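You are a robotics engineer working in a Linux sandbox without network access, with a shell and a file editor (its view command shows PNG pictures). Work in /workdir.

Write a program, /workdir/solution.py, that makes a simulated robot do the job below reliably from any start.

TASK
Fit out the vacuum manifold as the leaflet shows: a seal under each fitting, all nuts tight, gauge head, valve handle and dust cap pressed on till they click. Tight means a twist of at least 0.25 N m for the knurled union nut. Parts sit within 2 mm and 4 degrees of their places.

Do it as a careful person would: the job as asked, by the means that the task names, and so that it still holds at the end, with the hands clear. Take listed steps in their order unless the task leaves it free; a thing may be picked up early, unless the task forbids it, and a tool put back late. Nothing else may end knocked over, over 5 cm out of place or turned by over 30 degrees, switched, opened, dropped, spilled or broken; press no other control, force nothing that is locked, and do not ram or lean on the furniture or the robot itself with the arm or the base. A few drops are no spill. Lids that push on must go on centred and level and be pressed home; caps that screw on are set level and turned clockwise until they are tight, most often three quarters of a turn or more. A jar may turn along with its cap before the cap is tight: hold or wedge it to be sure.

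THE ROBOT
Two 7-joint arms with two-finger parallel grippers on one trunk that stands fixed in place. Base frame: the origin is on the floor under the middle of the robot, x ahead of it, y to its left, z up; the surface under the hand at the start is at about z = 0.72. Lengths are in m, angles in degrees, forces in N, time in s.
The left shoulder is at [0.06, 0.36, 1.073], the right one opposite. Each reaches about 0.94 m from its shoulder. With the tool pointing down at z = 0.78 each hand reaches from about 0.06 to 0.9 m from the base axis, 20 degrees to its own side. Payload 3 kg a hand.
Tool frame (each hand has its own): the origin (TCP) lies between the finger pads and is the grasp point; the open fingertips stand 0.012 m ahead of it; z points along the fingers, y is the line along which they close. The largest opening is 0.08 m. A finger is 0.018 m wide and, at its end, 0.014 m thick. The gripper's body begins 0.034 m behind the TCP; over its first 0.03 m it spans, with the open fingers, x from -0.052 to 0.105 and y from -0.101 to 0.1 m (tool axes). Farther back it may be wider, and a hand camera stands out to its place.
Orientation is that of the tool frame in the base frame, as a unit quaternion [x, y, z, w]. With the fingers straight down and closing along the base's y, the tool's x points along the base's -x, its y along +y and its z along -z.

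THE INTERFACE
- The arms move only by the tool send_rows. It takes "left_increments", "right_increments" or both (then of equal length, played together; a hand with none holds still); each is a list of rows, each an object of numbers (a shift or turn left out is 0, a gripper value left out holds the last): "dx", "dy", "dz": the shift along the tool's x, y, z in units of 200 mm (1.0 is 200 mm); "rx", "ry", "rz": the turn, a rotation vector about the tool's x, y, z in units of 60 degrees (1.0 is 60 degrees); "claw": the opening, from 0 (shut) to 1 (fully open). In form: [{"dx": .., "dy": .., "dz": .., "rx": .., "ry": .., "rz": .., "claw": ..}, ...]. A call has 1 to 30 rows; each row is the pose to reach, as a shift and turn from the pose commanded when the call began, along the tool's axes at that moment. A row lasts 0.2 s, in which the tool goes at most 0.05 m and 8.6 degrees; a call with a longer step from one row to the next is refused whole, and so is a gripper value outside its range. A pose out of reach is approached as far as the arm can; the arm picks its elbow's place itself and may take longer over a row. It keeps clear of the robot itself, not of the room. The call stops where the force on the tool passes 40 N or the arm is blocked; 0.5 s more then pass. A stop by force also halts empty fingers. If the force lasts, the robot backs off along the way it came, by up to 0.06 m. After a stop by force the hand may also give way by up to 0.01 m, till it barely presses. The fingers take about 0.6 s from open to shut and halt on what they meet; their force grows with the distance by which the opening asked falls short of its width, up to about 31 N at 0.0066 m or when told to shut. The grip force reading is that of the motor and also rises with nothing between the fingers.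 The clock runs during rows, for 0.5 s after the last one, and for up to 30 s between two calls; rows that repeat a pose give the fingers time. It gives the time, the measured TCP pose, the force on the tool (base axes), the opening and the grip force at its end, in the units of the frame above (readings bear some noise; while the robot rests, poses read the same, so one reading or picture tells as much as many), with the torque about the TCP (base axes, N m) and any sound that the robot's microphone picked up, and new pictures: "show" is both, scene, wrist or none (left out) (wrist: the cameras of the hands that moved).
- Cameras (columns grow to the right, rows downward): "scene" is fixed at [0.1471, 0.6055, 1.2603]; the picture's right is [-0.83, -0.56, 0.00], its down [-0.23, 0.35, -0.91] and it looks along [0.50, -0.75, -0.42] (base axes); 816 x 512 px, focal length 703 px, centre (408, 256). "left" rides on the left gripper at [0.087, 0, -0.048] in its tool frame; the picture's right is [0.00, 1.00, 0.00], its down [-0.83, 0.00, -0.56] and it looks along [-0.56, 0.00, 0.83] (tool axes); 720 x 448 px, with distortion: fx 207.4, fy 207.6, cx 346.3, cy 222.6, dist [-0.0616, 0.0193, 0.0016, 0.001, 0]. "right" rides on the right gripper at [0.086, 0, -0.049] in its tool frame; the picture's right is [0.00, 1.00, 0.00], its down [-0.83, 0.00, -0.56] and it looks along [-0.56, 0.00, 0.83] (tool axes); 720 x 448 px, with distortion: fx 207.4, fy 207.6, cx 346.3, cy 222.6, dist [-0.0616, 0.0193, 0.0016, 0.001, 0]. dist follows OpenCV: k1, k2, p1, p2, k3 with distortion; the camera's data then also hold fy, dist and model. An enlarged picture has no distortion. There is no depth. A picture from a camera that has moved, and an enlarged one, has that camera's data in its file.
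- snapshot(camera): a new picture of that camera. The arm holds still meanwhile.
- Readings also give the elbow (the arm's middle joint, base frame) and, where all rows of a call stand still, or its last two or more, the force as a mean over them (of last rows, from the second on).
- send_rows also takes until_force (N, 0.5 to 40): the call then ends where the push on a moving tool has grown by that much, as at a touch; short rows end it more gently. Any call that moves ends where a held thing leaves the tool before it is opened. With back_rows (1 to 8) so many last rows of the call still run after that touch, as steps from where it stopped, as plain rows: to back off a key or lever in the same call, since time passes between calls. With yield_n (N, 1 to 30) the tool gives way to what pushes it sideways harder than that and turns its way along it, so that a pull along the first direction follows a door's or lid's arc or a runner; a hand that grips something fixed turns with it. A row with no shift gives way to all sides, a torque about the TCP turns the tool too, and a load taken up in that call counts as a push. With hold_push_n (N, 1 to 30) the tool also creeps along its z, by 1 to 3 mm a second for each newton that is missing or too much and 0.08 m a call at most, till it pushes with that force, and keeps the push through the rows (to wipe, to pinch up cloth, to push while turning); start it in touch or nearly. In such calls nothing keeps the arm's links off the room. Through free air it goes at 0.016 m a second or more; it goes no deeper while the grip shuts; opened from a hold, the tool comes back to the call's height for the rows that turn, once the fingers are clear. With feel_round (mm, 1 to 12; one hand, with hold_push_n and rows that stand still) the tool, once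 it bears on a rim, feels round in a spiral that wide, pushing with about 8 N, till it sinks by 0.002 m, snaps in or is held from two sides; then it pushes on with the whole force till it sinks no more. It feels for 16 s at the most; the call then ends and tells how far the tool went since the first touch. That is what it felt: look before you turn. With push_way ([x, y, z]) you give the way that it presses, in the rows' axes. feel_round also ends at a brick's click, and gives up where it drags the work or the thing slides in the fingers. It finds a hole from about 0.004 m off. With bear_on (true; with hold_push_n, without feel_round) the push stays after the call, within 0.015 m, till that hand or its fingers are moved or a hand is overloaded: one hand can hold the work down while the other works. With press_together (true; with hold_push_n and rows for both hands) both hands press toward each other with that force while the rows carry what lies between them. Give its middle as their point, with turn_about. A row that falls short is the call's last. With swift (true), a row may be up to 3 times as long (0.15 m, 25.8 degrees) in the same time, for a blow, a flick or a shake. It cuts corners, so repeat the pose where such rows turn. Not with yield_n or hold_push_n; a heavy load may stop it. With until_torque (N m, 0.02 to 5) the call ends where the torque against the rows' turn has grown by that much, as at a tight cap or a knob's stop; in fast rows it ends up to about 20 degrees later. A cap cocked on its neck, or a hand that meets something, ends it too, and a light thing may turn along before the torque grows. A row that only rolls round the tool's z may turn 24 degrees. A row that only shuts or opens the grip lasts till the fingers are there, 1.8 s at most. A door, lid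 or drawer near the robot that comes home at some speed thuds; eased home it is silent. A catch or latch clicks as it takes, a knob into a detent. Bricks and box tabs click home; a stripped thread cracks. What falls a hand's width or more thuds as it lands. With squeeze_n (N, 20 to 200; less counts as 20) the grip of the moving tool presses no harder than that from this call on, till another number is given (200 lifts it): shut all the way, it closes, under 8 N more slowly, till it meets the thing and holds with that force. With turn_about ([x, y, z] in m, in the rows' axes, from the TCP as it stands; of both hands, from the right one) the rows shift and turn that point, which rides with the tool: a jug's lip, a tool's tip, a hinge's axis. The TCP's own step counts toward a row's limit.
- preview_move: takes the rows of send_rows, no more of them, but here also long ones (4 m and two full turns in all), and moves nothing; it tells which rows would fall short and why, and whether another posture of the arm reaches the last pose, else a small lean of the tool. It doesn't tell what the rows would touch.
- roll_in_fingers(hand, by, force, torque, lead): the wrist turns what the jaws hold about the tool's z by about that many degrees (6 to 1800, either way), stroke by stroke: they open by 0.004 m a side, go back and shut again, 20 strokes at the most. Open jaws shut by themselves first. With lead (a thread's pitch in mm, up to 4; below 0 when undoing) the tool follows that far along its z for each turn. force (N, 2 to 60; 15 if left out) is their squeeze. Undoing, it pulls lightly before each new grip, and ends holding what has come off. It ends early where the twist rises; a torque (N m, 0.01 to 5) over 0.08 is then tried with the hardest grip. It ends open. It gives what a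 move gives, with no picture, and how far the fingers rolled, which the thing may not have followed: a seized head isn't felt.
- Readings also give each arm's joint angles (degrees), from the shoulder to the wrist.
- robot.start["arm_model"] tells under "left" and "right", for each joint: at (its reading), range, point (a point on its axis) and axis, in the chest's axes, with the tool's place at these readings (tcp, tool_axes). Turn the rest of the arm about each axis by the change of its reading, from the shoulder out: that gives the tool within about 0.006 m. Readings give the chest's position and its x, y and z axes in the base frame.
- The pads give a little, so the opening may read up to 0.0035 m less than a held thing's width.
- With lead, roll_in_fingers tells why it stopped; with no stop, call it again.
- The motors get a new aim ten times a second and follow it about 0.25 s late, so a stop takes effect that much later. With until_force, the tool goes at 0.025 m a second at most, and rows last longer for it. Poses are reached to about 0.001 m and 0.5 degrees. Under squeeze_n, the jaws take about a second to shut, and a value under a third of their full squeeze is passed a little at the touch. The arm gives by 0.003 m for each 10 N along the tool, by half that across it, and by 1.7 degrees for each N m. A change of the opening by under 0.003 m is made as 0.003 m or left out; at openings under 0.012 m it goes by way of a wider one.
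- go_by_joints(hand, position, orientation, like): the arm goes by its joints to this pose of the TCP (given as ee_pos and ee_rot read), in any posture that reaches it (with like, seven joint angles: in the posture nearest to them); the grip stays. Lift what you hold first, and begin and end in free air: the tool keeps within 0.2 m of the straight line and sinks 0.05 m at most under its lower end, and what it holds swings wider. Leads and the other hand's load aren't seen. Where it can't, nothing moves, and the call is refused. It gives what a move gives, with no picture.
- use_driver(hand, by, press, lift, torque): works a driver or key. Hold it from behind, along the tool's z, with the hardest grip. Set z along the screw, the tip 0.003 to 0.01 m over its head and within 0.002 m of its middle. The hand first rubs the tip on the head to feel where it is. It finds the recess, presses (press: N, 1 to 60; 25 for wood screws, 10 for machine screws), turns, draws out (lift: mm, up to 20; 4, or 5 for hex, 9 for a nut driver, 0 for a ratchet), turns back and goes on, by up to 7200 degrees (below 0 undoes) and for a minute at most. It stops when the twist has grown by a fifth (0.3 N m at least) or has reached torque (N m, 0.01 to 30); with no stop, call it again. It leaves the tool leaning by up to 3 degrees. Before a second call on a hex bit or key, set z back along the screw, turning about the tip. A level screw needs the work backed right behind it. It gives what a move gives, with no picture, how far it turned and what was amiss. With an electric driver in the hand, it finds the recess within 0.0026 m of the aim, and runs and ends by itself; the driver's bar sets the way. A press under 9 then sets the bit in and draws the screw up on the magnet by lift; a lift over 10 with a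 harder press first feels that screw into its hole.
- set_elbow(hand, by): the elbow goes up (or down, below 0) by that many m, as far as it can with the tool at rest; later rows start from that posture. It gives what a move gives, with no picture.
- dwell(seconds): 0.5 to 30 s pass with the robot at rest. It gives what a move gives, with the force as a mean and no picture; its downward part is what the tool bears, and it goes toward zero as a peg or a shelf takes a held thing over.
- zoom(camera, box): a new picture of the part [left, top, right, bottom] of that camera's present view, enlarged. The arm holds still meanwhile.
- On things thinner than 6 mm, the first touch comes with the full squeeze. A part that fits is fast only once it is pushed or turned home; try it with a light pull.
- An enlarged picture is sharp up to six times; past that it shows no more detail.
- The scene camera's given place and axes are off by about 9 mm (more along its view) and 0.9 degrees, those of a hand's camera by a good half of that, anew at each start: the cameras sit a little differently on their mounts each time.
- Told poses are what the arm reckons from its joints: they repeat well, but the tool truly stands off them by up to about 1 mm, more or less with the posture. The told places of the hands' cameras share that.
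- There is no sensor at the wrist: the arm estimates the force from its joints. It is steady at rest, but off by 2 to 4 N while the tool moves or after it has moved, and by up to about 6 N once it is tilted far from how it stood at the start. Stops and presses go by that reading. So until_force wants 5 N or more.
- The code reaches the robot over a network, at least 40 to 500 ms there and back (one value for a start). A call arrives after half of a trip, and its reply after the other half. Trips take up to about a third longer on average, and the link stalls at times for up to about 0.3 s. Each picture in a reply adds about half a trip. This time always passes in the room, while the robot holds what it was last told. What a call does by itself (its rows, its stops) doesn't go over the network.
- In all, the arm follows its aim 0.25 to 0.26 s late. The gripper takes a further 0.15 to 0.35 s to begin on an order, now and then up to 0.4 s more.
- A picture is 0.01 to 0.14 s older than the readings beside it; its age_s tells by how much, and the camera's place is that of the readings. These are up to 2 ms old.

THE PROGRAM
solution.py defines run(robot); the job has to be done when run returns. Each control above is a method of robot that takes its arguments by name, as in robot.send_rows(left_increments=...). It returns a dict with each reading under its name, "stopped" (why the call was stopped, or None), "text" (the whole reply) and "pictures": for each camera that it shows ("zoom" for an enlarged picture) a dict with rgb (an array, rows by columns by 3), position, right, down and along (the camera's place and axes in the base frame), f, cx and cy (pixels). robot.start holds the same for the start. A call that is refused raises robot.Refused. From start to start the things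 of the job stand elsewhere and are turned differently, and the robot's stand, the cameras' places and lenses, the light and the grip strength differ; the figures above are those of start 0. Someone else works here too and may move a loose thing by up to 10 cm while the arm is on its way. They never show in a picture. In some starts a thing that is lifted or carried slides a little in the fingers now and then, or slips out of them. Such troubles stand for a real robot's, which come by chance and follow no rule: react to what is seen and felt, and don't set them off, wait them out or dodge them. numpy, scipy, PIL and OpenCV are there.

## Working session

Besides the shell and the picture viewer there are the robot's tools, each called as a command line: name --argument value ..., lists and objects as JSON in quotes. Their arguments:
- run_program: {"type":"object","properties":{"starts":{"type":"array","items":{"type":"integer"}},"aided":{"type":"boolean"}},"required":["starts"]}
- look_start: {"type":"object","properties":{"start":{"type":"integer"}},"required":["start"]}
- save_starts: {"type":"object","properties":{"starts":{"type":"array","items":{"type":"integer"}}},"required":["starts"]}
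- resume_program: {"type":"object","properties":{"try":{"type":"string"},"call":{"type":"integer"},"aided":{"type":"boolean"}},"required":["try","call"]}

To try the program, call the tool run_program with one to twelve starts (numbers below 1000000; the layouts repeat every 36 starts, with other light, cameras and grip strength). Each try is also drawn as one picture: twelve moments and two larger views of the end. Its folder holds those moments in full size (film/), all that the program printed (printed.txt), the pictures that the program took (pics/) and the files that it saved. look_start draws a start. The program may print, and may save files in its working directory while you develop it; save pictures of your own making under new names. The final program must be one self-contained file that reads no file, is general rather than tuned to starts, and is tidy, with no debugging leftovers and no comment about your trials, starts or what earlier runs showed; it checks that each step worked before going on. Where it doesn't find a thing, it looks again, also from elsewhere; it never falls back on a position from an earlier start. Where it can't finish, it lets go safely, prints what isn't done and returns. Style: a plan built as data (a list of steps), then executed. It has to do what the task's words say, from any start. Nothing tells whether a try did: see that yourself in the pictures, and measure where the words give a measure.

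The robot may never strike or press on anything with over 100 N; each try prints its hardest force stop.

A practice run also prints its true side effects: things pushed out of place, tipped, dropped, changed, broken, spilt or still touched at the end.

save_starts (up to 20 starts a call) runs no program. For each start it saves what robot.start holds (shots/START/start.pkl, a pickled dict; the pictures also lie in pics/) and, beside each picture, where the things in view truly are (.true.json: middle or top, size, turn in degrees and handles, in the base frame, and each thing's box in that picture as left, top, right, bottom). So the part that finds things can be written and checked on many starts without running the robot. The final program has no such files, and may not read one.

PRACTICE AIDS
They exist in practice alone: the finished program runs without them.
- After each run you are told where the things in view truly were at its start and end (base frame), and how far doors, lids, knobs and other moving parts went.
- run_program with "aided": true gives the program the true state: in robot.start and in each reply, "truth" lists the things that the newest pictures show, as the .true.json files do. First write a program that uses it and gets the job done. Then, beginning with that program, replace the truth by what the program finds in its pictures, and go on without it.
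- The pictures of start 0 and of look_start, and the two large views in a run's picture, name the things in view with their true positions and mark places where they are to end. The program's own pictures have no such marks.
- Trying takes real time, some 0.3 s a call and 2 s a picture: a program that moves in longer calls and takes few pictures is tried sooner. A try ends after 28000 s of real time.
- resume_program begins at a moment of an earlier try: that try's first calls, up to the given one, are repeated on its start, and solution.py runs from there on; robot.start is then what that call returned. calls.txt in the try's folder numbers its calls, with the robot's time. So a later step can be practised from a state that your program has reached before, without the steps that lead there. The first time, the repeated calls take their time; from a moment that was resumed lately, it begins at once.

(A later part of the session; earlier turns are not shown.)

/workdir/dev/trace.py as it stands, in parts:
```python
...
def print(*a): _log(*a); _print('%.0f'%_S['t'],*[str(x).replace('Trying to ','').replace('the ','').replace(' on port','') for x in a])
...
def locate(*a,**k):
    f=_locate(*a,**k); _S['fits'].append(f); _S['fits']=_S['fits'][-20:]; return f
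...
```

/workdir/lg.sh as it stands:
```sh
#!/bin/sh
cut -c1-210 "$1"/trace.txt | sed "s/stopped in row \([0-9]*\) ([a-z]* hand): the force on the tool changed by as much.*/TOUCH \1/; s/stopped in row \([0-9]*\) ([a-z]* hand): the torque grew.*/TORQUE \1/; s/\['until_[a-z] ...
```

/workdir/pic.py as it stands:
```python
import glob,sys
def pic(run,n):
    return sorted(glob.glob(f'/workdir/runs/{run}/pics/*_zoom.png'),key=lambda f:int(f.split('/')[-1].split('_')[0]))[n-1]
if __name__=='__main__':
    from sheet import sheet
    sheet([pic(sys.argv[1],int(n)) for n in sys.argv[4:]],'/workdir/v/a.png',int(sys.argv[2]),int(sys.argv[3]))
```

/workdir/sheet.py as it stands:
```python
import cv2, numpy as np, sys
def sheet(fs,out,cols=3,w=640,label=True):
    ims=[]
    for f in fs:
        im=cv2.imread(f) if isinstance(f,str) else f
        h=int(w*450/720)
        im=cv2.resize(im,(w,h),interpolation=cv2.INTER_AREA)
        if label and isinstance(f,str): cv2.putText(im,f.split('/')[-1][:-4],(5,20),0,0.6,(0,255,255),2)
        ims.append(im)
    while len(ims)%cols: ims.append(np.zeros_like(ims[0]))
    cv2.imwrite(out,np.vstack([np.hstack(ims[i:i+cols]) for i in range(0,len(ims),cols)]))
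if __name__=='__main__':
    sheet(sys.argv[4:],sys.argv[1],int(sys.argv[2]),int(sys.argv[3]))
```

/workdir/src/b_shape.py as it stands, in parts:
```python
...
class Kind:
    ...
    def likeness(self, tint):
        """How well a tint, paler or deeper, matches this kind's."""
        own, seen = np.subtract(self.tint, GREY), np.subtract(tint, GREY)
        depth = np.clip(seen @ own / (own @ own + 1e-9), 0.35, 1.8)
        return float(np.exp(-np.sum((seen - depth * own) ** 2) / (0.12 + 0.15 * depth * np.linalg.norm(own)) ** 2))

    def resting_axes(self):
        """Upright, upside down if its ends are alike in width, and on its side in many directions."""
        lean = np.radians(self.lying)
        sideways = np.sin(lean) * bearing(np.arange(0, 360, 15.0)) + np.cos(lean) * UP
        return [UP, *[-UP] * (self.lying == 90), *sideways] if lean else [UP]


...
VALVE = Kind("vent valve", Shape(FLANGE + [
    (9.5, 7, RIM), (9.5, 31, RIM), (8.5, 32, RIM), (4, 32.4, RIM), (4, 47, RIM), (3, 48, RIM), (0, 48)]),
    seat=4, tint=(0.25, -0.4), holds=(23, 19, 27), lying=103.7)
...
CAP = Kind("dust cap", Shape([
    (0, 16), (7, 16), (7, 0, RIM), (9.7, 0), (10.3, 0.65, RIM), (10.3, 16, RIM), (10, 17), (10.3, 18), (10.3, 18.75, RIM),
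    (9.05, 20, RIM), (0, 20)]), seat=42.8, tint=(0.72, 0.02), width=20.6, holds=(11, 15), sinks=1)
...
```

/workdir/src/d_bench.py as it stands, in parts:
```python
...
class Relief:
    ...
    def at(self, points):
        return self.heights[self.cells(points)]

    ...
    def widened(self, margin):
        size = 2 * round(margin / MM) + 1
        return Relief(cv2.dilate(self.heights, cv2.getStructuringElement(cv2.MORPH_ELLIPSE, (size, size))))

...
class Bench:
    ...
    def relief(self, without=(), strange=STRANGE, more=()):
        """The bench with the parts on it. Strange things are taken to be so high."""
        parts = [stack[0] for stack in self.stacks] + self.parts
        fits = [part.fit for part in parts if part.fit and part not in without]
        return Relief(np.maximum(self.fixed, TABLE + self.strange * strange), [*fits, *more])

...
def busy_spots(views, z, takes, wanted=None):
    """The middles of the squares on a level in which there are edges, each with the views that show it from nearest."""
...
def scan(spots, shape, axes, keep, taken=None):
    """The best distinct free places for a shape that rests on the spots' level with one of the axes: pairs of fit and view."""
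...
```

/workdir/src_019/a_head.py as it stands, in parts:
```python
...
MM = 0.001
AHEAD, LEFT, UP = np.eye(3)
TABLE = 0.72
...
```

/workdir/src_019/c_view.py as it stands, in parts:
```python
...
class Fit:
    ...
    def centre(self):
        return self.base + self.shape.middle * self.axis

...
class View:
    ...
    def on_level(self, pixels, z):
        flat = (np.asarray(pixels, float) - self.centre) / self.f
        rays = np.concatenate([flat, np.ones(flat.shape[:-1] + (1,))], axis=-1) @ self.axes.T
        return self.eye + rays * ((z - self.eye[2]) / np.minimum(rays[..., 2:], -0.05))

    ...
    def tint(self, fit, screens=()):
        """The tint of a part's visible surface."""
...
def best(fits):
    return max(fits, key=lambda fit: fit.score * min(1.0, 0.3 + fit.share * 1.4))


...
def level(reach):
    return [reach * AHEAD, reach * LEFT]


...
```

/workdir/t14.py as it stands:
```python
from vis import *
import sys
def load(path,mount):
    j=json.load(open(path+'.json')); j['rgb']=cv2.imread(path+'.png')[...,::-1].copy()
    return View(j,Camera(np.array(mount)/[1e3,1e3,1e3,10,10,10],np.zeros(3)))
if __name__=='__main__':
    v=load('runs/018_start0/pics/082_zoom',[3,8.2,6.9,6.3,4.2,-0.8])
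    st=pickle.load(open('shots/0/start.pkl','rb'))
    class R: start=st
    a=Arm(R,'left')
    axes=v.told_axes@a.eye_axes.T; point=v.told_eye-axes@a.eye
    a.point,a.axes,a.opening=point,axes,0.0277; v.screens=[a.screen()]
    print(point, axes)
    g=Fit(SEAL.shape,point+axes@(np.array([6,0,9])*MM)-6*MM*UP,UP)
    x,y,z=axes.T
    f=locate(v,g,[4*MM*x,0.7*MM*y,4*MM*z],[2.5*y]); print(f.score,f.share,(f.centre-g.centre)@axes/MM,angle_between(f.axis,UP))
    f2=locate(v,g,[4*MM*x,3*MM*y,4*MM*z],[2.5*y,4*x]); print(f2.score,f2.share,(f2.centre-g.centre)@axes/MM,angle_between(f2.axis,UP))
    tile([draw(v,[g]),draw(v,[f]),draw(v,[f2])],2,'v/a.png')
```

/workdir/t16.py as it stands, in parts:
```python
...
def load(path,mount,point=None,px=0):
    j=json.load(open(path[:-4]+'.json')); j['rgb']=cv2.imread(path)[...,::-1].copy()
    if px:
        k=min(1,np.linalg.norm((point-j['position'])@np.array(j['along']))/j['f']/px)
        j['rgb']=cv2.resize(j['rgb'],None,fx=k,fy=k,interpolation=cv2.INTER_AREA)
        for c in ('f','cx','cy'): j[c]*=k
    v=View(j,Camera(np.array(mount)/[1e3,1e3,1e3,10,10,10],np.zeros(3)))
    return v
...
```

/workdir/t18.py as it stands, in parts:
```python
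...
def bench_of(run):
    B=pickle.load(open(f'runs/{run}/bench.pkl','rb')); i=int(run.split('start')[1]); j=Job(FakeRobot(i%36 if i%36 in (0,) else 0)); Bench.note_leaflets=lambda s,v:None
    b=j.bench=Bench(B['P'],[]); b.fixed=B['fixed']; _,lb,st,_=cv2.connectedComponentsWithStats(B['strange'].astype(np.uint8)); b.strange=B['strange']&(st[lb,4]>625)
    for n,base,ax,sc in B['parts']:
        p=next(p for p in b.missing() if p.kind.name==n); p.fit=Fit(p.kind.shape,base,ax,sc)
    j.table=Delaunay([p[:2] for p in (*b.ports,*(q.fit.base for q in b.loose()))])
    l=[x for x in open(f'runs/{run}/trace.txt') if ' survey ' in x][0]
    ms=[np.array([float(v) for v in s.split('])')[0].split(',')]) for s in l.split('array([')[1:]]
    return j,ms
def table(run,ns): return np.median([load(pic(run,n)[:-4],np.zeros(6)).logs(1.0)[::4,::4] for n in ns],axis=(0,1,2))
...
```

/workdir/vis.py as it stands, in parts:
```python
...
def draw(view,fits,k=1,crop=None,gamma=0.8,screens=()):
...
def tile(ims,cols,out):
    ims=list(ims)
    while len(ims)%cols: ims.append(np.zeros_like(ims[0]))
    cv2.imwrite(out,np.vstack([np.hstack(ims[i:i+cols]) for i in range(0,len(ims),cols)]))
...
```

run_program --starts '[19,8,26,27]' --aided true

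```text
start 19: the program ran to its end; ended at 554 s after 314 calls; force stops 0; side effects: none; picture: runs/020_start19/film.png
truly, at the start (base frame, m): centring seal middle [0.573, 0.058, 0.726], turned -27.0 degrees; sensor tube middle [0.75, 0.049, 0.747], turned -158.0 degrees; centring seal middle [0.571, -0.186, 0.726], turned -57.0 degrees; brass vent valve middle [0.631, -0.607, 0.744], turned 9.0 degrees; centring seal middle [0.534, -0.092, 0.726], turned 149.0 degrees; copper hose barb middle [0.632, 0.014, 0.747], turned -12.0 degrees; centring seal middle [0.505, -0.294, 0.726], turned -157.0 degrees; blue blanking stub middle [0.511, -0.426, 0.737], turned 127.0 degrees; knurled union nut middle [0.737, -0.473, 0.731], turned -75.0 degrees; knurled union nut middle [0.594, -0.286, 0.731], turned -47.0 degrees; knurled union nut middle [0.468, -0.137, 0.731], turned -107.0 degrees; knurled union nut middle [0.588, -0.485, 0.731], turned -154.0 degrees; green gauge head middle [0.57, -0.594, 0.742], turned 107.0 degrees; black valve handle middle [0.581, 0.126, 0.727], turned 94.0 degrees; red dust cap middle [0.8, -0.145, 0.73], turned 76.0 degrees; black grooved roller middle [0.605, 0.252, 0.74], turned -90.0 degrees
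truly, at the end (base frame, m): centring seal middle [0.573, 0.058, 0.726], turned -27.0 degrees; sensor tube middle [0.525, -0.02, 0.747], turned -63.0 degrees; centring seal middle [0.571, -0.186, 0.726], turned -57.0 degrees; brass vent valve middle [0.631, -0.523, 0.744], turned 37.0 degrees; centring seal middle [0.534, -0.092, 0.726], turned 149.0 degrees; copper hose barb middle [0.584, -0.121, 0.732], turned -92.0 degrees; centring seal middle [0.48, -0.213, 0.726], turned -154.0 degrees; blue blanking stub middle [0.511, -0.426, 0.737], turned 127.0 degrees; knurled union nut middle [0.737, -0.473, 0.731], turned -75.0 degrees; knurled union nut middle [0.63, -0.234, 0.731], turned -41.0 degrees; knurled union nut middle [0.468, -0.137, 0.731], turned -107.0 degrees; knurled union nut middle [0.588, -0.485, 0.731], turned -154.0 degrees; green gauge head middle [0.57, -0.594, 0.742], turned 107.0 degrees; black valve handle middle [0.581, 0.126, 0.727], turned 94.0 degrees; red dust cap middle [0.8, -0.145, 0.73], turned 76.0 degrees; black grooved roller middle [0.605, 0.42, 0.74], turned -90.0 degrees
174 stands sensor tube [0]
194 drop vent valve: vent valve slipped out of right hand.
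205 stands vent valve [0]
231 drop hose barb: left arm falls short.
315 stand hose barb: hose barb lies otherwise than it seemed.
380 stand hose barb: hose barb lies otherwise than it seemed.
554 Not done: stand hose barb; drop blanking stub; stand blanking stub; drop gauge head; stand gauge head; drop dust cap; stand dust cap; drop valve handle; stand valve handle; drop union nut; stand union nut; drop seal; stand seal.

start 8: the program ran to its end; ended at 1132 s after 509 calls; force stops 0; side effects: none; picture: runs/020_start8/film.png
truly, at the start (base frame, m): centring seal middle [0.828, 0.234, 0.726], turned 107.0 degrees; sensor tube middle [0.677, -0.18, 0.747], turned -7.0 degrees; centring seal middle [0.6, -0.292, 0.726], turned 76.0 degrees; brass vent valve middle [0.743, -0.528, 0.744], turned 55.0 degrees; centring seal middle [0.896, -0.11, 0.726], turned 169.0 degrees; copper hose barb middle [0.7, 0.184, 0.747], turned 1.0 degrees; centring seal middle [0.735, -0.218, 0.726], turned 98.0 degrees; blue blanking stub middle [0.511, -0.396, 0.737], turned 85.0 degrees; knurled union nut middle [0.728, -0.049, 0.731], turned -81.0 degrees; knurled union nut middle [0.766, -0.405, 0.731], turned -7.0 degrees; knurled union nut middle [0.689, -0.405, 0.731], turned 169.0 degrees; knurled union nut middle [0.839, -0.444, 0.731], turned -16.0 degrees; green gauge head middle [0.695, -0.29, 0.742], turned 103.0 degrees; black valve handle middle [0.645, 0.035, 0.727], turned -48.0 degrees; red dust cap middle [0.692, 0.241, 0.73], turned -45.0 degrees; black grooved roller middle [0.705, 0.302, 0.74], turned -90.0 degrees
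truly, at the end (base frame, m): centring seal middle [0.828, 0.234, 0.726], turned 107.0 degrees; sensor tube middle [0.605, -0.084, 0.747], turned -128.0 degrees; centring seal middle [0.6, -0.292, 0.726], turned 76.0 degrees; brass vent valve middle [0.752, -0.443, 0.744], turned 103.0 degrees; centring seal middle [0.896, -0.11, 0.726], turned 169.0 degrees; copper hose barb middle [0.587, -0.167, 0.747], turned -148.0 degrees; centring seal middle [0.735, -0.218, 0.726], turned 98.0 degrees; blue blanking stub middle [0.65, -0.032, 0.737], turned 62.0 degrees; knurled union nut middle [0.728, -0.049, 0.731], turned -81.0 degrees; knurled union nut middle [0.766, -0.408, 0.735], turned -106.0 degrees; knurled union nut middle [0.689, -0.405, 0.731], turned 169.0 degrees; knurled union nut middle [0.839, -0.444, 0.731], turned -16.0 degrees; green gauge head middle [0.658, 0.124, 0.742], turned -86.0 degrees; black valve handle middle [0.701, 0.056, 0.727], turned 75.0 degrees; red dust cap middle [0.732, -0.094, 0.73], turned 63.0 degrees
159 stands sensor tube [0]
189 stands vent valve [0]
284 stands hose barb [0]
371 stands blanking stub [0]
440 stands gauge head [0]
458 drop dust cap: left arm falls short.
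500 drop dust cap: left arm falls short.
540 drop dust cap: left arm falls short.
579 drop dust cap: left arm falls short.
610 drop dust cap: dust cap is not where it was.
626 stands dust cap [0]
708 stand valve handle: valve handle is not where it was.
813 stand valve handle: valve handle lies otherwise than it seemed.
827 stand valve handle: no hand gets at valve handle.
860 stands valve handle [0]
916 stand union nut: union nut is not where it was.
940 stand union nut: no hand gets at union nut.
1100 stands union nut [0, 171, 0, 0]
1126 stands seal [0, 0, 0, 0]
1132 The manifold is fitted out.

start 26: the program ran to its end; ended at 1953 s after 590 calls; force stops 0; side effects: none; picture: runs/020_start26/film.png
truly, at the start (base frame, m): centring seal middle [0.497, -0.141, 0.726], turned -144.0 degrees; sensor tube middle [0.571, 0.045, 0.747], turned -90.0 degrees; centring seal middle [0.754, 0.026, 0.726], turned -175.0 degrees; brass vent valve middle [0.615, -0.096, 0.744], turned -148.0 degrees; centring seal middle [0.598, 0.147, 0.726], turned 9.0 degrees; copper hose barb middle [0.706, 0.213, 0.747], turned -9.0 degrees; centring seal middle [0.633, -0.272, 0.726], turned 164.0 degrees; blue blanking stub middle [0.553, -0.234, 0.737], turned -100.0 degrees; knurled union nut middle [0.426, -0.395, 0.731], turned -123.0 degrees; knurled union nut middle [0.711, -0.407, 0.731], turned 30.0 degrees; knurled union nut middle [0.558, -0.321, 0.731], turned -67.0 degrees; knurled union nut middle [0.789, -0.47, 0.731], turned 18.0 degrees; green gauge head middle [0.697, -0.486, 0.742], turned -104.0 degrees; black valve handle middle [0.735, 0.086, 0.727], turned -45.0 degrees; red dust cap middle [0.639, 0.012, 0.73], turned 160.0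 degrees
truly, at the end (base frame, m): centring seal middle [0.497, -0.141, 0.726], turned -144.0 degrees; sensor tube middle [0.542, -0.012, 0.747], turned 179.0 degrees; centring seal middle [0.754, 0.026, 0.726], turned -175.0 degrees; brass vent valve middle [0.669, -0.119, 0.736], turned -105.0 degrees; centring seal middle [0.598, 0.147, 0.726], turned 9.0 degrees; copper hose barb middle [0.706, 0.213, 0.747], turned -9.0 degrees; centring seal middle [0.633, -0.272, 0.726], turned 164.0 degrees; blue blanking stub middle [0.553, -0.234, 0.737], turned -100.0 degrees; knurled union nut middle [0.426, -0.395, 0.731], turned -123.0 degrees; knurled union nut middle [0.711, -0.407, 0.731], turned 30.0 degrees; knurled union nut middle [0.558, -0.321, 0.731], turned -67.0 degrees; knurled union nut middle [0.789, -0.47, 0.731], turned 18.0 degrees; green gauge head middle [0.697, -0.486, 0.742], turned -104.0 degrees; black valve handle middle [0.735, 0.086, 0.727], turned -45.0 degrees; red dust cap middle [0.639, 0.012, 0.73], turned 160.0 degrees; black grooved roller middle [0.605, 0.47, 0.74], turned -90.0 degrees
222 stands sensor tube [0]
372 stand vent valve: not found vent valve.
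509 stand vent valve: not found vent valve.
651 stand vent valve: not found vent valve.
793 stand vent valve: not found vent valve.
935 stand vent valve: not found vent valve.
1076 stand vent valve: not found vent valve.
1212 stand vent valve: not found vent valve.
1354 stand vent valve: not found vent valve.
1494 stand vent valve: not found vent valve.
1636 stand vent valve: not found vent valve.
1774 stand vent valve: not found vent valve.
1916 stand vent valve: not found vent valve.
1952 Not done: stand vent valve; drop hose barb; stand hose barb; drop blanking stub; stand blanking stub; drop gauge head; stand gauge head; drop dust cap; stand dust cap; drop valve handle; stand valve handle; drop union nut; stand union nut; drop seal; stand seal.

start 27: the program ran to its end; ended at 1775 s after 569 calls; force stops 0; side effects: none; picture: runs/020_start27/film.png
truly, at the start (base frame, m): centring seal middle [0.707, 0.04, 0.726], turned -123.0 degrees; sensor tube middle [0.819, 0.146, 0.747], turned -42.0 degrees; centring seal middle [0.485, -0.102, 0.726], turned 153.0 degrees; brass vent valve middle [0.516, -0.447, 0.744], turned 4.0 degrees; centring seal middle [0.544, 0.205, 0.726], turned 165.0 degrees; copper hose barb middle [0.58, 0.012, 0.747], turned -84.0 degrees; centring seal middle [0.507, -0.227, 0.726], turned -94.0 degrees; blue blanking stub middle [0.575, -0.263, 0.737], turned -137.0 degrees; knurled union nut middle [0.593, -0.188, 0.731], turned -143.0 degrees; knurled union nut middle [0.521, -0.02, 0.731], turned -82.0 degrees; knurled union nut middle [0.746, -0.425, 0.731], turned 166.0 degrees; knurled union nut middle [0.63, -0.443, 0.731], turned -162.0 degrees; green gauge head middle [0.653, -0.368,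 0.742], turned 26.0 degrees; black valve handle middle [0.655, 0.109, 0.727], turned 100.0 degrees; red dust cap middle [0.554, -0.112, 0.73], turned -57.0 degrees; black grooved roller middle [0.555, 0.302, 0.74], turned -90.0 degrees
truly, at the end (base frame, m): centring seal middle [0.707, 0.04, 0.726], turned -123.0 degrees; sensor tube middle [0.513, 0.115, 0.747], turned 109.0 degrees; centring seal middle [0.485, -0.102, 0.726], turned 153.0 degrees; brass vent valve middle [0.537, -0.114, 0.731], turned -75.0 degrees; centring seal middle [0.544, 0.205, 0.726], turned 165.0 degrees; copper hose barb middle [0.58, 0.012, 0.747], turned -84.0 degrees; centring seal middle [0.507, -0.227, 0.726], turned -94.0 degrees; blue blanking stub middle [0.575, -0.263, 0.737], turned -137.0 degrees; knurled union nut middle [0.593, -0.188, 0.731], turned -143.0 degrees; knurled union nut middle [0.521, -0.02, 0.731], turned -82.0 degrees; knurled union nut middle [0.746, -0.425, 0.731], turned 166.0 degrees; knurled union nut middle [0.63, -0.443, 0.731], turned -162.0 degrees; green gauge head middle [0.653, -0.368, 0.742], turned 26.0 degrees; black valve handle middle [0.655, 0.109, 0.727], turned 100.0 degrees; red dust cap middle [0.595, -0.096, 0.73], turned -97.0 degrees; black grooved roller middle [0.555, 0.47, 0.74], turned -90.0 degrees
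105 drop sensor tube: sensor tube slipped out of left hand.
160 stands sensor tube [0]
305 stand vent valve: not found vent valve.
433 stand vent valve: not found vent valve.
562 stand vent valve: not found vent valve.
694 stand vent valve: not found vent valve.
822 stand vent valve: not found vent valve.
956 stand vent valve: not found vent valve.
1087 stand vent valve: not found vent valve.
1218 stand vent valve: not found vent valve.
1349 stand vent valve: not found vent valve.
1481 stand vent valve: not found vent valve.
1612 stand vent valve: not found vent valve.
1739 stand vent valve: not found vent valve.
1775 Not done: stand vent valve; drop hose barb; stand hose barb; drop blanking stub; stand blanking stub; drop gauge head; stand gauge head; drop dust cap; stand dust cap; drop valve handle; stand valve handle; drop union nut; stand union nut; drop seal; stand seal.
```

```bash
cd /workdir; ./lg.sh runs/020_start19 | grep -v "preview:\|recheck #[0-9]* \[\]" | sed -n '/STEP drop hose/,$p' | cut -c1-190 | head -60
```

```text
 204.6 STEP drop hose barb call 90
 215.1 carry hose barb [633.3 12.4 720. ] ax [0. 0. 1.] l y0 l0 c0.0 > l y0 l0 c0.0 held [0. 0. -5.] call 94
 220.2 inspect #30 ['0.62', '0.65'] (([631.5, 13.5, 720. ]), 0) err [-0.5 -0.5 0. ] tilt 0
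 225.6 send l n1 z 741.7 yaw 0 e [0.3 -0. -0.3] f [-0.6 -0.3 1.3] tz 0.07 w 18.3 
 231.0 send l n13 z 826.0 yaw -57 e [-58.8 52.8 6. ] f [-0.6 -0.7 -0.9] tz -0.15 w 18.3 
 231.0 Trying to drop hose barb: the left arm falls short.
 238.5 send l n16 z 741.7 yaw -20 e [0.4 -0.2 6. ] f [0.3 -0.3 0.3] tz -0.07 w 18.3 TOUCH 16
 240.6 send l n1 z 740.6 yaw -20 e [-0.5 0.4 -1.1] f [0.4 -0.7 0.3] tz -0.15 w 29.3 
 241.4 STEP drop hose barb call 106
 253.4 carry hose barb [500. -215. 720.] ax [0. 0. 1.] r y0 l0 c0.0 > r y0 l0 c0.0 held [0. 0. -5.] call 111
 256.3 inspect #32 ['0.66', '0.71'] (([500.5, -216. , 720. ]), 0) err [0.5 -1. 0. ] tilt 0
 260.8 send r n1 z 742.4 yaw 0 e [-0.3 0. 0.4] f [0. 2. 3.1] tz 0.01 w 18.3 
 267.8 send r n1 z 820.2 yaw -57 e [0.1 -0.1 0.2] f [-1.6 1.7 1.2] tz -0.18 w 70.2 
 269.4 STEP stand hose barb call 120
 272.3 recognised ['plainly'] [('hose barb', ([515.8, -269.4, 736.5]), ([0.5, -0.9, -0.2]), '0.60', 'err [-0.6 -0.6 0.1] tilt 100')]
 272.3 searched; missing pic 33
 281.8 carry hose barb [515.8 -269.4 736.5] ax [0.5 -0.9 -0.2] NONE call 126
 284.8 carry seal [504.1 -294.3 720. ] ax [0. 0. 1.] r y30 l0 c0.5 > ASIDE r y30 l0 c1.6 held [-6. 0. 9.] call 129
 290.4 inspect #37 ['0.67', '0.67'] (([503.7, -296.4, 720. ]), 0) err [0.7 -1.4 0. ] tilt 0
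 294.2 send r n1 z 734.8 yaw 30 e [0.2 -0.3 -0.2] f [-0.3 1.1 3.9] tz 0.04 w 27.8 
 301.7 send r n16 z 734.7 yaw 30 e [0.4 -0.1 5.7] f [-2.3 2.7 3.9] tz -0.04 w 27.8 TOUCH 15
 303.0 send r n1 z 734.6 yaw 30 e [0. -0.1 -0.1] f [-2.9 2.5 3.1] tz -0.03 w 39.7 
 303.8 STEP stand hose barb call 140
 307.6 recheck #38 ['0.33/1.0'] 
 309.4 recheck #39 ['0.33/1.0'] 
 309.4 carry hose barb [515.8 -269.4 736.5] ax [0.5 -0.9 -0.2] r y119 l0 c0.6 > ASIDE r y0 l0 c12.0 held [1.8 0. 10.6] call 146
 315.0 inspect #40 ['0.24', '0.61'] (([521. , -267.1, 736.1]), 101) err [0.2 -1.2 -0.9] tilt 101
 315.0 Trying to stand hose barb: the hose barb lies otherwise than it seemed.
 315.0 STEP stand hose barb call 148
 320.6 recheck #41 ['0.03/1.0'] [('union nut', ([593.4, -287.4, 720. ]), 'err [-36.6 -53.4 0.4] tilt 0')]
 320.6 recognised ['plainly'] [('union nut', ([631.1, -235.2, 720. ]), ([0., 0., 1.]), '0.60', 'err [1.1 -1.2 0.4] tilt 0')]
 320.6 searched; missing pic 41
 325.6 carry hose barb [521. -267.1 736.1] ax [0.4 -0.9 -0.2] r y115 l0 c0.2 > ASIDE r y0 l1 c12.0 held [1.9 0. 4.5] call 155
 331.0 inspect #43 ['0.59', '0.59'] (([521.1, -267.4, 736.1]), 101) err [0.3 -1.4 -1. ] tilt 101
 334.7 send r n1 z 735.2 yaw 115 e [0.5 -0.1 -0.3] f [1. 1.4 2.4] tz -0.02 w 18.0 
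 344.6 send r n16 z 735.5 yaw -0 e [1.1 -0.5 5.9] f [0.5 1.2 2.6] tz 0.16 w 18.0 TOUCH 15
 345.9 send r n1 z 735.5 yaw -0 e [0. 0. 0.] f [0.3 0.9 2.4] tz 0.15 w 29.0 
 346.7 STEP stand hose barb call 165
 352.0 carry hose barb [611.5 -125. 736.5] ax [-1. 0. -0.2] r y0 l0 c0.0 > ASIDE r y0 l0 c15.0 held [4.8 0. 4.6] call 171
 356.2 inspect #46 ['0.55', '0.63'] (([611.5, -123.8, 736.5]), 101) err [1. -1.2 -0.9] tilt 101
 361.0 send r n1 z 735.4 yaw 0 e [-0.1 0.2 -0.3] f [-0.2 0.2 1.6] tz 0.04 w 18.0 
 368.5 send r n16 z 735.5 yaw -0 e [1. 0.7 5.8] f [0. 0.8 2.2] tz 0.02 w 18.0 TOUCH 16
 369.8 send r n1 z 735.5 yaw -0 e [-1. -0.6 0. ] f [-0.2 0.7 1.5] tz 0.09 w 29.0 
 370.6 STEP stand hose barb call 182
 374.1 recheck #47 ['0.31/1.0'] 
 375.8 recheck #48 ['0.31/1.0'] 
 375.8 carry hose barb [611.5 -125. 736.5] ax [-1. 0. -0.2] r y0 l0 c0.0 > ASIDE r y0 l0 c18.0 held [4.8 0. 4.6] call 188
 380.0 inspect #49 ['0.22', '0.62'] (([611.1, -132.3, 736.5]), 101) err [0.5 0.1 -0.9] tilt 101
 380.0 Trying to stand hose barb: the hose barb lies otherwise than it seemed.
 380.0 STEP stand hose barb call 190
 385.6 carry hose barb [611.1 -132.3 736.5] ax [-1. 0.1 -0.2] r y-4 l0 c0.1 > ASIDE r y0 l1 c18.1 held [4.9 0. 4.5] call 196
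 389.8 inspect #52 ['0.61', '0.63'] (([610.8, -132.4, 736.5]), 101) err [0.3 -1.4 -0.5] tilt 101
 393.6 send r n1 z 736.1 yaw -4 e [0.4 -0.1 0.1] f [-0.2 0.4 1.7] tz 0.10 w 18.0 
 400.9 send r n16 z 735.9 yaw -0 e [0.5 -0.5 6.3] f [-0.4 -1.3 2.2] tz 0.05 w 18.0 TOUCH 15
 402.3 send r n1 z 735.7 yaw -0 e [-0.2 0.4 -0.2] f [-1.6 -1. 1.3] tz -0.01 w 29.0 
 403.1 STEP stand hose barb call 206
 408.5 carry hose barb [611.5 -125. 736.5] ax [-1. 0. -0.2] r y0 l0 c0.1 > ASIDE r y0 l-0 c21.1 held [4.8 0. 4.6] call 212
 412.6 inspect #55 ['0.54', '0.62'] (([611.8, -123.6, 736.5]), 102) err [0.4 -1. -0.9] tilt 101
 418.0 send r n1 z 736.1 yaw 0 e [-0.3 -0.5 0.4] f [0.6 0.4 1.8] tz 0.09 w 18.0 
 425.2 send r n16 z 736.3 yaw -0 e [0.2 -0.6 6.6] f [0. 1.1 4. ] tz 0.04 w 18.0 TOUCH 15
```

```bash
cd /workdir; for s in 26 27; do ./lg.sh runs/020_start$s | grep -v "preview:" | sed -n '/STEP drop vent/,$p' | cut -c1-190 | head -18; done
```

```text
 222.3 STEP drop vent valve call 91
 228.8 recheck #28 ['0.32/0.5'] 
 228.8 carry vent valve [617.9 -95.7 720. ] ax [0. 0. 1.] r y0 l0 c0.0 > r y0 l0 c0.0 held [0. 0. 2.] call 94
 232.2 inspect #29 ['0.57', '0.63'] (([614.6, -95.8, 720. ]), 0) err [-0.4 0.2 0. ] tilt 0
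 239.2 send r n1 z 746.5 yaw 0 e [0.6 0.1 0.5] f [0.3 1. 0.1] tz 0.08 w 18.2 
 245.4 send r n1 z 819.8 yaw -12 e [0.5 0.1 -0.2] f [0. -0.7 1.3] tz 0.20 w 70.1 
 247.2 STEP stand vent valve call 106
 250.1 recheck #30 ['0.35/0.6', '0.34/1.0', '0.35/1.0'] 
 250.1 recognised ['plainly'] 
 261.0 recheck #31 ['0.35/1.0'] 
 261.0 recognised ['plainly'] 
 300.0 recheck #40 ['0.39/1.0', '0.40/1.0', '0.35/1.0', '0.29/1.0'] 
 300.0 recognised ['plainly'] 
 371.6 recheck #49 ['0.36/1.0', '0.38/1.0', '0.31/1.0', '0.28/1.0', '0.37/1.0'] 
 371.6 recognised ['plainly'] 
 371.6 recognised ['upright', 'plainly', 'among_strangers'] 
 371.6 recognised []
 371.6 searched; missing ['vent valve'] pic 49
 160.4 STEP drop vent valve call 72
 170.4 recheck #26 []
 170.4 carry vent valve [516. -445.8 720. ] ax [0. 0. 1.] r y0 l0 c0.0 > r y0 l0 c0.0 held [0. 0. 2.] call 76
 173.1 inspect #27 ['0.67', '0.68'] (([517. , -446.4, 720. ]), 0) err [1. 0.6 0. ] tilt 0
 177.1 send r n1 z 746.4 yaw 0 e [-0.2 0.3 0.4] f [0.4 -0.9 1.2] tz 0.18 w 18.4 
 183.7 send r n1 z 821.1 yaw 46 e [0.6 0.1 1.1] f [0.2 0. -0.5] tz 0.25 w 69.5 
 185.3 STEP stand vent valve call 85
 188.0 recheck #28 ['0.10/1.0'] [('dust cap', ([553.7, -110.2, 720. ]), 'err [-41.3 -14.2 0. ] tilt 0')]
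 188.0 recognised ['plainly'] [('dust cap', ([594.8, -94.2, 720. ]), ([0., 0., 1.]), '0.70', 'err [-0.2 1.8 0. ] tilt 0')]
 201.8 recheck #29 []
 201.8 recognised ['plainly'] 
 237.3 send l n8 z 1049.1 yaw 0 e [-1.9 -2.5 -0.9] f [-1. 1. 0.9] tz -0.10 w 79.7 
 237.3 recheck #38 []
 237.3 recognised ['plainly'] 
 305.3 send l n7 z 1048.5 yaw -180 e [-10. -3.1 -1.5] f [-0.3 1.3 1.2] tz -0.15 w 79.7 
 305.3 recheck #47 []
 305.3 recognised ['plainly'] 
 305.3 recognised ['upright', 'plainly', 'among_strangers'] 
```

```bash
cd /workdir; grep -A8 "346.7 STEP" runs/020_start19/trace.txt | cut -c1-260; grep -c preview runs/020_*/trace.txt; python3 - <<'E'
from pic import pic
from sheet import sheet
sheet([pic('020_start19',44),pic('020_start26',30),pic('020_start27',28),pic('020_start27',29)],'v/a.png',2,700)
E
```

```text
 346.7 STEP stand hose barb call 165
 350.3   recheck #44 [] []
 352.0   recheck #45 [] []
 352.0  carry hose barb [ 611.5 -125.   736.5] ax [-1.   0.  -0.2] r y0 l0 c0.0 > ASIDE r y0 l0 c15.0 held [4.8 0.  4.6] call 171
 356.2   inspect #46 ['0.55', '0.63'] (array([ 611.5, -123.8,  736.5]), 101) err [ 1.  -1.2 -0.9] tilt 101
 361.0     send r n1 z 735.4 yaw 0 e [-0.1  0.2 -0.3] f [-0.2  0.2  1.6] tz 0.04 w 18.0 []  
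 368.5     send r n16 z 735.5 yaw -0 e [1.  0.7 5.8] f [0.  0.8 2.2] tz 0.02 w 18.0 ['until_force'] stopped in row 16 (right hand): the force on the tool changed by as much as 
 369.8     send r n1 z 735.5 yaw -0 e [-1.  -0.6  0. ] f [-0.2  0.7  1.5] tz 0.09 w 29.0 []  
 370.6 STEP stand hose barb call 182
runs/020_start19/trace.txt:1
runs/020_start26/trace.txt:0
runs/020_start27/trace.txt:0
runs/020_start8/trace.txt:14
```

View /workdir/v/a.png

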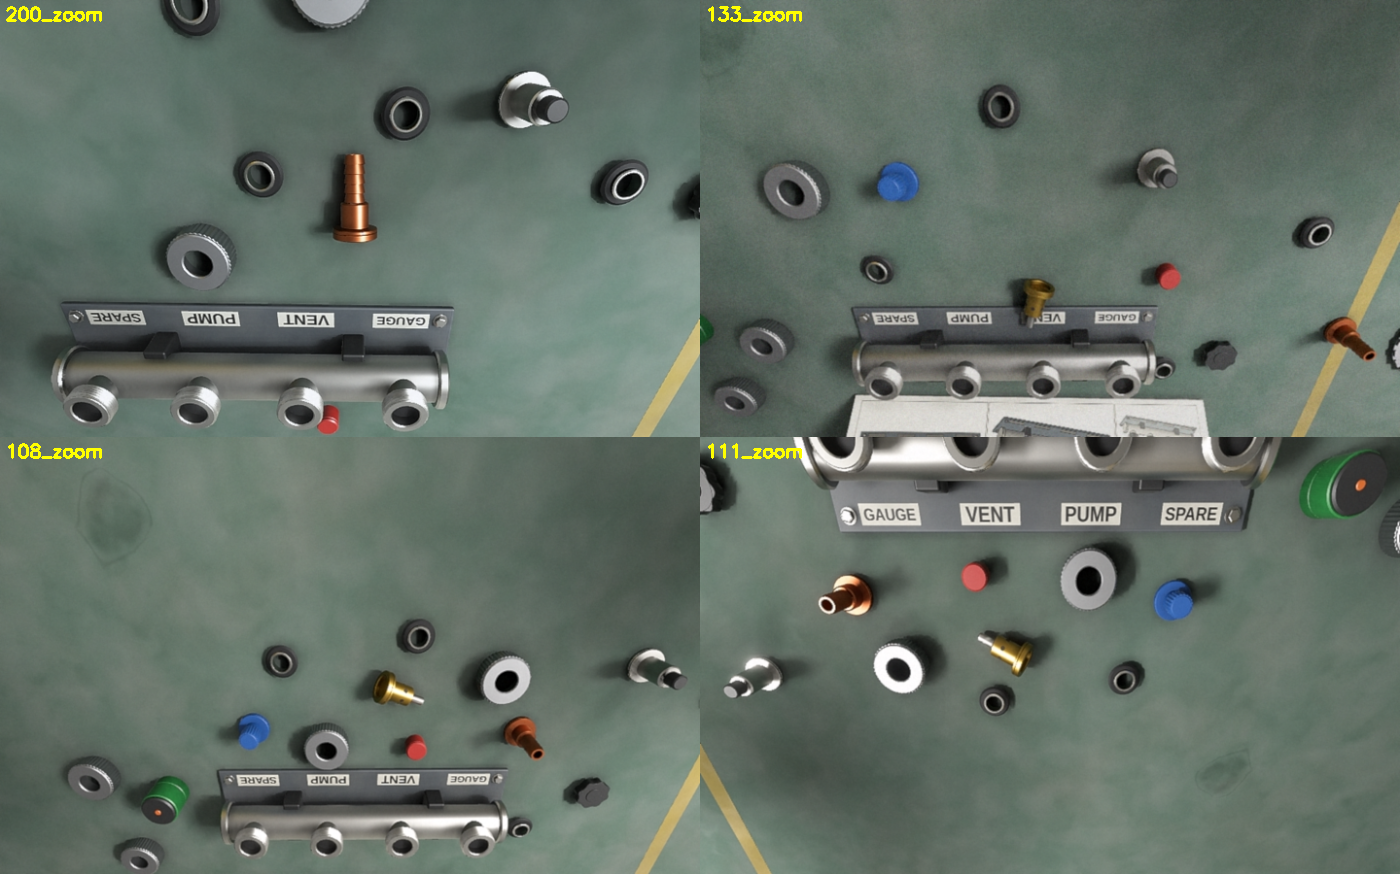

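```bash
cd /workdir; cat > t21.py <<'E'
from t18 import *
import vis,t12
ims=[]
for run,kind,ns in (('020_start26',VALVE,(30,31)),('020_start27',VALVE,(28,29))):
    j,ms=bench_of(run); b=j.bench; tb=table(run,range(1,7))
    part=next(p for p in b.parts if p.kind is kind); part.fit=None
    next(p for p in b.parts if p.kind is CAP).fit=None if '27' in run else next(p for p in b.parts if p.kind is CAP).fit
    for n in ns:
        v=load(pic(run,n)[:-4],ms[0]); v.camera.table=tb
        screens, known = [b.relief(strange=0).screen], b.relief().widened(3 * MM)
        def unexplained(view):
            rays = [view.on_level(view.edges, TABLE + height * MM) for height in range(0, 140, 6)]
            return ~np.any([known.at(ray) > ray[:, 2] + MM for ray in rays], axis=0)
        spots=busy_spots([v],TABLE,2,unexplained); print(run,n,len(spots),[s[0][:2].round(2) for s in spots][:8])
        c=scan(spots,kind.shape,kind.resting_axes(),12,known); fs=[]
        for f,_ in c[:4]:
            g=locate(v,f,level(3*MM),[8*UP],screens); t=v.tint(g,screens); fs.append(g)
            print('   ',f.centre.round(3),f.axis.round(2),'%.2f %.2f sh %.2f'%(f.score,g.score,g.share),np.round(t,2),'%.2f'%kind.likeness(t))
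        ims.append(draw(v,[best(fs)],2,(300,300)))
tile(ims,4,'v/a.png')
E
python3 t21.py
```

```text
Traceback (most recent call last):
  File "/workdir/t21.py", line 9, in <module>
    v=load(pic(run,n)[:-4],ms[0]); v.camera.table=tb
                           ~~^^^
IndexError: list index out of range
```

```bash
cd /workdir; grep -n "survey" runs/020_start26/trace.txt; sed -i "s/if ' survey ' in x\]\[0\]/if ' survey [' in x][0]/" t18.py; python3 t21.py
```

```text
1:   0.0 STEP survey call 0
2:  72.5  survey [ 724.9  -32.1  796.   725.1 -266.1  796. ] [array([  0.1,  -3.9, -11.1,   0.3,   1. ,   0.9]), array([-3. , -0.8,  7.2,  1.3,  0.6, -6. ])] missing [] cpu 28
020_start26 30 78 [array([ 0.46, -0.36]), array([ 0.46, -0.31]), array([ 0.46, -0.17]), array([ 0.46, -0.12]), array([ 0.46, -0.07]), array([ 0.46, -0.02]), array([0.46, 0.02]), array([0.46, 0.07])]
    [ 0.498 -0.141  0.744] [0. 0. 1.] 0.77 0.37 sh 0.95 [0.04 0.02] 0.26
    [ 0.543 -0.011  0.744] [0. 0. 1.] 0.67 0.43 sh 1.00 [0.09 0.02] 0.41
    [ 0.645 -0.285  0.731] [ 0.69 -0.69 -0.24] 0.63 0.28 sh 0.94 [0.02 0.01] 0.24
    [ 0.795 -0.111  0.731] [ 0.97  0.   -0.24] 0.60 0.39 sh 0.24 [0.1  0.05] 0.28
020_start26 31 61 [array([ 0.36, -0.41]), array([ 0.36, -0.02]), array([0.36, 0.07]), array([0.36, 0.12]), array([0.36, 0.17]), array([0.36, 0.22]), array([ 0.41, -0.5 ]), array([ 0.41, -0.46])]
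    [ 0.63  -0.287  0.731] [-0.25 -0.94 -0.24] 0.59 0.29 sh 0.97 [0.03 0.02] 0.25
    [ 0.624 -0.286  0.731] [-0.49 -0.84 -0.24] 0.55 0.28 sh 0.98 [0.02 0.06] 0.13
    [ 0.637 -0.29   0.731] [-0.   -0.97 -0.24] 0.54 0.29 sh 0.95 [0.02 0.03] 0.20
    [ 0.539 -0.009  0.744] [0. 0. 1.] 0.54 0.37 sh 1.00 [ 0.07 -0.01] 0.46
020_start27 28 91 [array([ 0.36, -0.36]), array([ 0.36, -0.31]), array([ 0.41, -0.36]), array([ 0.41, -0.31]), array([ 0.41, -0.02]), array([0.41, 0.02]), array([0.41, 0.07]), array([ 0.46, -0.41])]
    [ 0.483 -0.103  0.744] [0. 0. 1.] 0.65 0.39 sh 1.00 [0.09 0.06] 0.24
    [ 0.747 -0.002  0.731] [ 0.94  0.25 -0.24] 0.59 0.23 sh 0.27 [-0.03 -0.01] 0.15
    [ 0.747 -0.197  0.731] [ 0.94 -0.25 -0.24] 0.58 0.32 sh 0.27 [-0.01 -0.  ] 0.20
    [ 0.747 -0.095  0.731] [ 0.94  0.25 -0.24] 0.57 0.05 sh 0.15 [-0.01 -0.  ] 0.20
020_start27 29 65 [array([ 0.31, -0.55]), array([ 0.31, -0.5 ]), array([ 0.31, -0.46]), array([ 0.31, -0.17]), array([ 0.31, -0.02]), array([0.31, 0.17]), array([0.31, 0.22]), array([0.31, 0.26])]
    [ 0.487 -0.103  0.744] [0. 0. 1.] 0.55 0.20 sh 0.98 [0.07 0.04] 0.25
    [ 0.464 -0.096  0.731] [-0.94  0.25 -0.24] 0.52 0.26 sh 0.98 [ 0.01 -0.  ] 0.26
    [ 0.494 -0.242  0.731] [-0.69 -0.69 -0.24] 0.51 0.29 sh 0.98 [0.02 0.01] 0.26
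    [ 0.464 -0.104  0.731] [-0.97  0.   -0.24] 0.51 0.24 sh 0.99 [ 0.01 -0.  ] 0.26
```

```bash
cd /workdir; for f in runs/01[5-9]_*/trace.txt runs/020*/trace.txt; do grep -H -B3 "slipped" $f | grep "held thing\|slipped" | cut -c1-150 | sed 's/trace.txt//; s/  */ /g' | head -4; done; ./lg.sh runs/020_start8 | grep -v "preview:\|recheck #[0-9]* \[\]" | sed -n '/STEP drop valve handle/,$p' | cut -c1-200 | grep -v "send\|searched" | head -70
```

```text
runs/019_start19/- 294.4 send r n3 z 815.5 yaw 80 e [ 0.4 0.4 -0.5] f [-0.4 0.1 1.4] tz -0.09 w 0.0 [] stopped in row 3 (right hand): 
runs/019_start19/: 294.4 Trying to set the vent valve on port VENT: the vent valve slipped out of the right hand.
runs/019_start25/- 244.4 send r n7 z 826.0 yaw 2 e [-3. 5.9 7. ] f [ 0.6 -1.6 -0.2] tz 0.11 w 0.0 [] stopped in row 5 (right hand): th
runs/019_start25/: 244.4 Trying to set the seal on port SPARE: the seal slipped out of the right hand.
runs/020_start19/- 193.7 send r n9 z 833.5 yaw 21 e [ 3. -34.7 13.5] f [-1. 1.9 2.3] tz 0.04 w 0.0 [] stopped in row 6 (right hand)
runs/020_start19/: 193.7 Trying to drop vent valve: the vent valve slipped out of the right hand.
runs/020_start27/- 104.7 send l n3 z 817.7 yaw 0 e [-1. 0.2 -1.7] f [-0.6 0.1 0.8] tz -0.26 w 0.0 [] stopped in row 3 (left hand): th
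runs/020_start27/: 104.7 Trying to drop sensor tube: the sensor tube slipped out of the left hand.
 626.0 STEP drop valve handle call 311
 628.6 carry valve handle [644.8 35.7 720. ] ax [0. 0. 1.] r y30 l0 c0.1 > r y0 l0 c0.0 held [0. 0. 7.] call 314
 631.6 inspect #69 ['0.38', '0.42'] (([644.8, 35.9, 720. ]), 0) err [-0.2 0.9 0.5] tilt 0
 644.5 STEP stand valve handle call 324
 647.5 recognised ['plainly'] [('valve handle', ([674.7, -136.6, 735. ]), ([0., 0., -1.]), '0.53', 'err [0.7 1.4 0.5] tilt 0')]
 659.8 carry valve handle [674.7 -136.6 735. ] ax [0. 0. -1.] r y-10 l-36 c1.5 > ASIDE r y30 l35 c12.4 held [-5.4 0. 8.2] call 331
 667.8 inspect #73 ['0.26', '0.30'] (([673.7, -136.6, 735. ]), 180) err [-0.3 1.4 0.5] tilt 0
 685.0 STEP stand valve handle call 344
 688.6 recheck #74 ['0.16/1.0'] 
 690.3 recheck #75 ['0.16/1.0'] 
 702.5 carry valve handle [678.5 41.3 735.5] ax [0.9 0.5 0. ] l y-150 l20 c1.5 > ASIDE l y-140 l-52 c9.0 held [-9.3 0. 10.2] call 351
 708.0 inspect #76 ['0.13', '0.14'] None err [-7.2 -4.4 8.5] tilt 0
 708.0 Trying to stand valve handle: the valve handle is not where it was.
 708.0 STEP stand valve handle call 353
 719.8 recheck #77 ['0.35/1.0'] 
 719.8 recognised ['plainly'] [('valve handle', ([701. , 53.5, 735. ]), ([0., 0., -1.]), '0.58', 'err [1. 0.5 0.5] tilt 0')]
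 750.2 carry valve handle [701. 53.5 735. ] ax [0. 0. -1.] r y220 l-36 c2.1 > ASIDE r y30 l35 c15.4 held [-5.4 0. 8.2] call 366
 757.9 inspect #80 ['0.26', '0.39'] (([699.9, 53.5, 737.3]), 178) err [-0.5 0.4 0.5] tilt 0
 776.5 STEP stand valve handle call 378
 780.0 recheck #81 ['0.13/1.0'] [('valve handle', ([678.5, 41.3, 735.5]), 'err [-16. -11. 8.5] tilt 0')]
 780.0 recognised ['plainly'] [('valve handle', ([702.9, 56.6, 735. ]), ([0., 0., -1.]), '0.54', 'err [1.9 0.6 0.5] tilt 0')]
 806.7 carry valve handle [702.9 56.6 735. ] ax [0. 0. -1.] r y-70 l-36 c1.9 > ASIDE r y30 l35 c18.4 held [-5.4 0. 8.2] call 388
 813.4 inspect #83 ['0.24', '0.31'] (([702.2, 55.5, 731.1]), 176) err [0.6 0.2 0.5] tilt 0
 813.4 Trying to stand valve handle: the valve handle lies otherwise than it seemed.
 813.4 STEP stand valve handle call 390
 825.3 recheck #84 ['0.38/1.0'] 
 827.1 recheck #85 ['0.40/1.0'] 
 827.1 carry valve handle [702.2 55.5 731.1] ax [-0. 0.1 -1. ] NONE call 396
 827.1 Trying to stand valve handle: no hand gets at the valve handle.
 827.1 STEP stand valve handle call 396
 848.5 recognised ['plainly'] [('valve handle', ([701.3, 56.8, 720. ]), ([0., 0., 1.]), '0.52', 'err [0.3 0.8 0.5] tilt 0')]
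 859.8 recheck #87 ['0.33/1.0'] 
 859.8 stands valve handle [0]
 859.8 STEP drop union nut call 400
 868.8 carry union nut [766.7 -404.1 720. ] ax [0. 0. 1.] r y30 l0 c0.1 > r y0 l0 c0.0 held [0. 0. 13.6] call 404
 872.1 inspect #89 ['0.60', '0.65'] (([767.8, -400.7, 720. ]), 0) err [-0.2 1.3 0.4] tilt 0
 883.3 STEP stand union nut call 414
 886.0 recognised ['plainly'] 
 896.4 recognised ['plainly'] [('union nut', ([765. , -406.3, 742.8]), ([0., 0., -1.]), '0.52', 'err [-1. 1.7 -3.6] tilt 171')]
 906.9 carry union nut [765. -406.3 742.8] ax [0. 0. -1.] r y70 l-44 c2.3 > ASIDE r y-10 l40 c11.3 held [0.4 0. 8.6] call 423
 915.6 inspect #94 ['0.22', '0.25'] None err [-0.3 2.5 -3.6] tilt 171
 915.6 Trying to stand union nut: the union nut is not where it was.
 915.6 STEP stand union nut call 425
 919.9 recognised ['plainly'] 
 929.3 recognised ['plainly'] [('union nut', ([866.7, -289.4, 742.7]), ([-1., -0., 0.]), '0.49', 'err [89.3 118.4 7.7] tilt 171')]
 939.0 recheck #97 ['0.20/0.5'] 
 940.5 recheck #98 ['0.21/0.5'] 
 940.5 carry union nut [866.7 -289.4 742.7] ax [-1. -0. 0.] NONE call 434
 940.5 Trying to stand union nut: no hand gets at the union nut.
 940.5 STEP stand union nut call 434
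 944.1 recognised ['plainly'] 
 953.6 recognised ['plainly'] 
 988.5 recognised ['plainly'] 
1049.7 recognised ['plainly'] 
1049.7 recognised ['upright', 'plainly', 'among_strangers'] 
1049.7 recognised [('union nut', ([765.8, -405.1, 720. ]), ([0., 0., 1.]), '0.31', 'err [-0.2 2.9 -3.6] tilt 171')]
1089.5 recheck #119 ['0.31/1.0'] 
1091.5 recheck #120 ['0.33/1.0'] 
1099.5 recheck #122 ['0.29/1.0'] 
1099.5 stands union nut [0, 171, 0, 0]
1099.5 STEP drop seal call 486
1108.1 carry seal [828.1 235.1 720. ] ax [0. 0. 1.] NONE call 499
1108.1 STEP stand seal call 499
1120.4 recheck #125 ['0.28/1.0'] 
1123.0 recheck #126 ['0.27/1.0'] 
1126.5 stands seal [0, 0, 0, 0]
1131.7 The manifold is fitted out.
1131.7 END cpu 304
```

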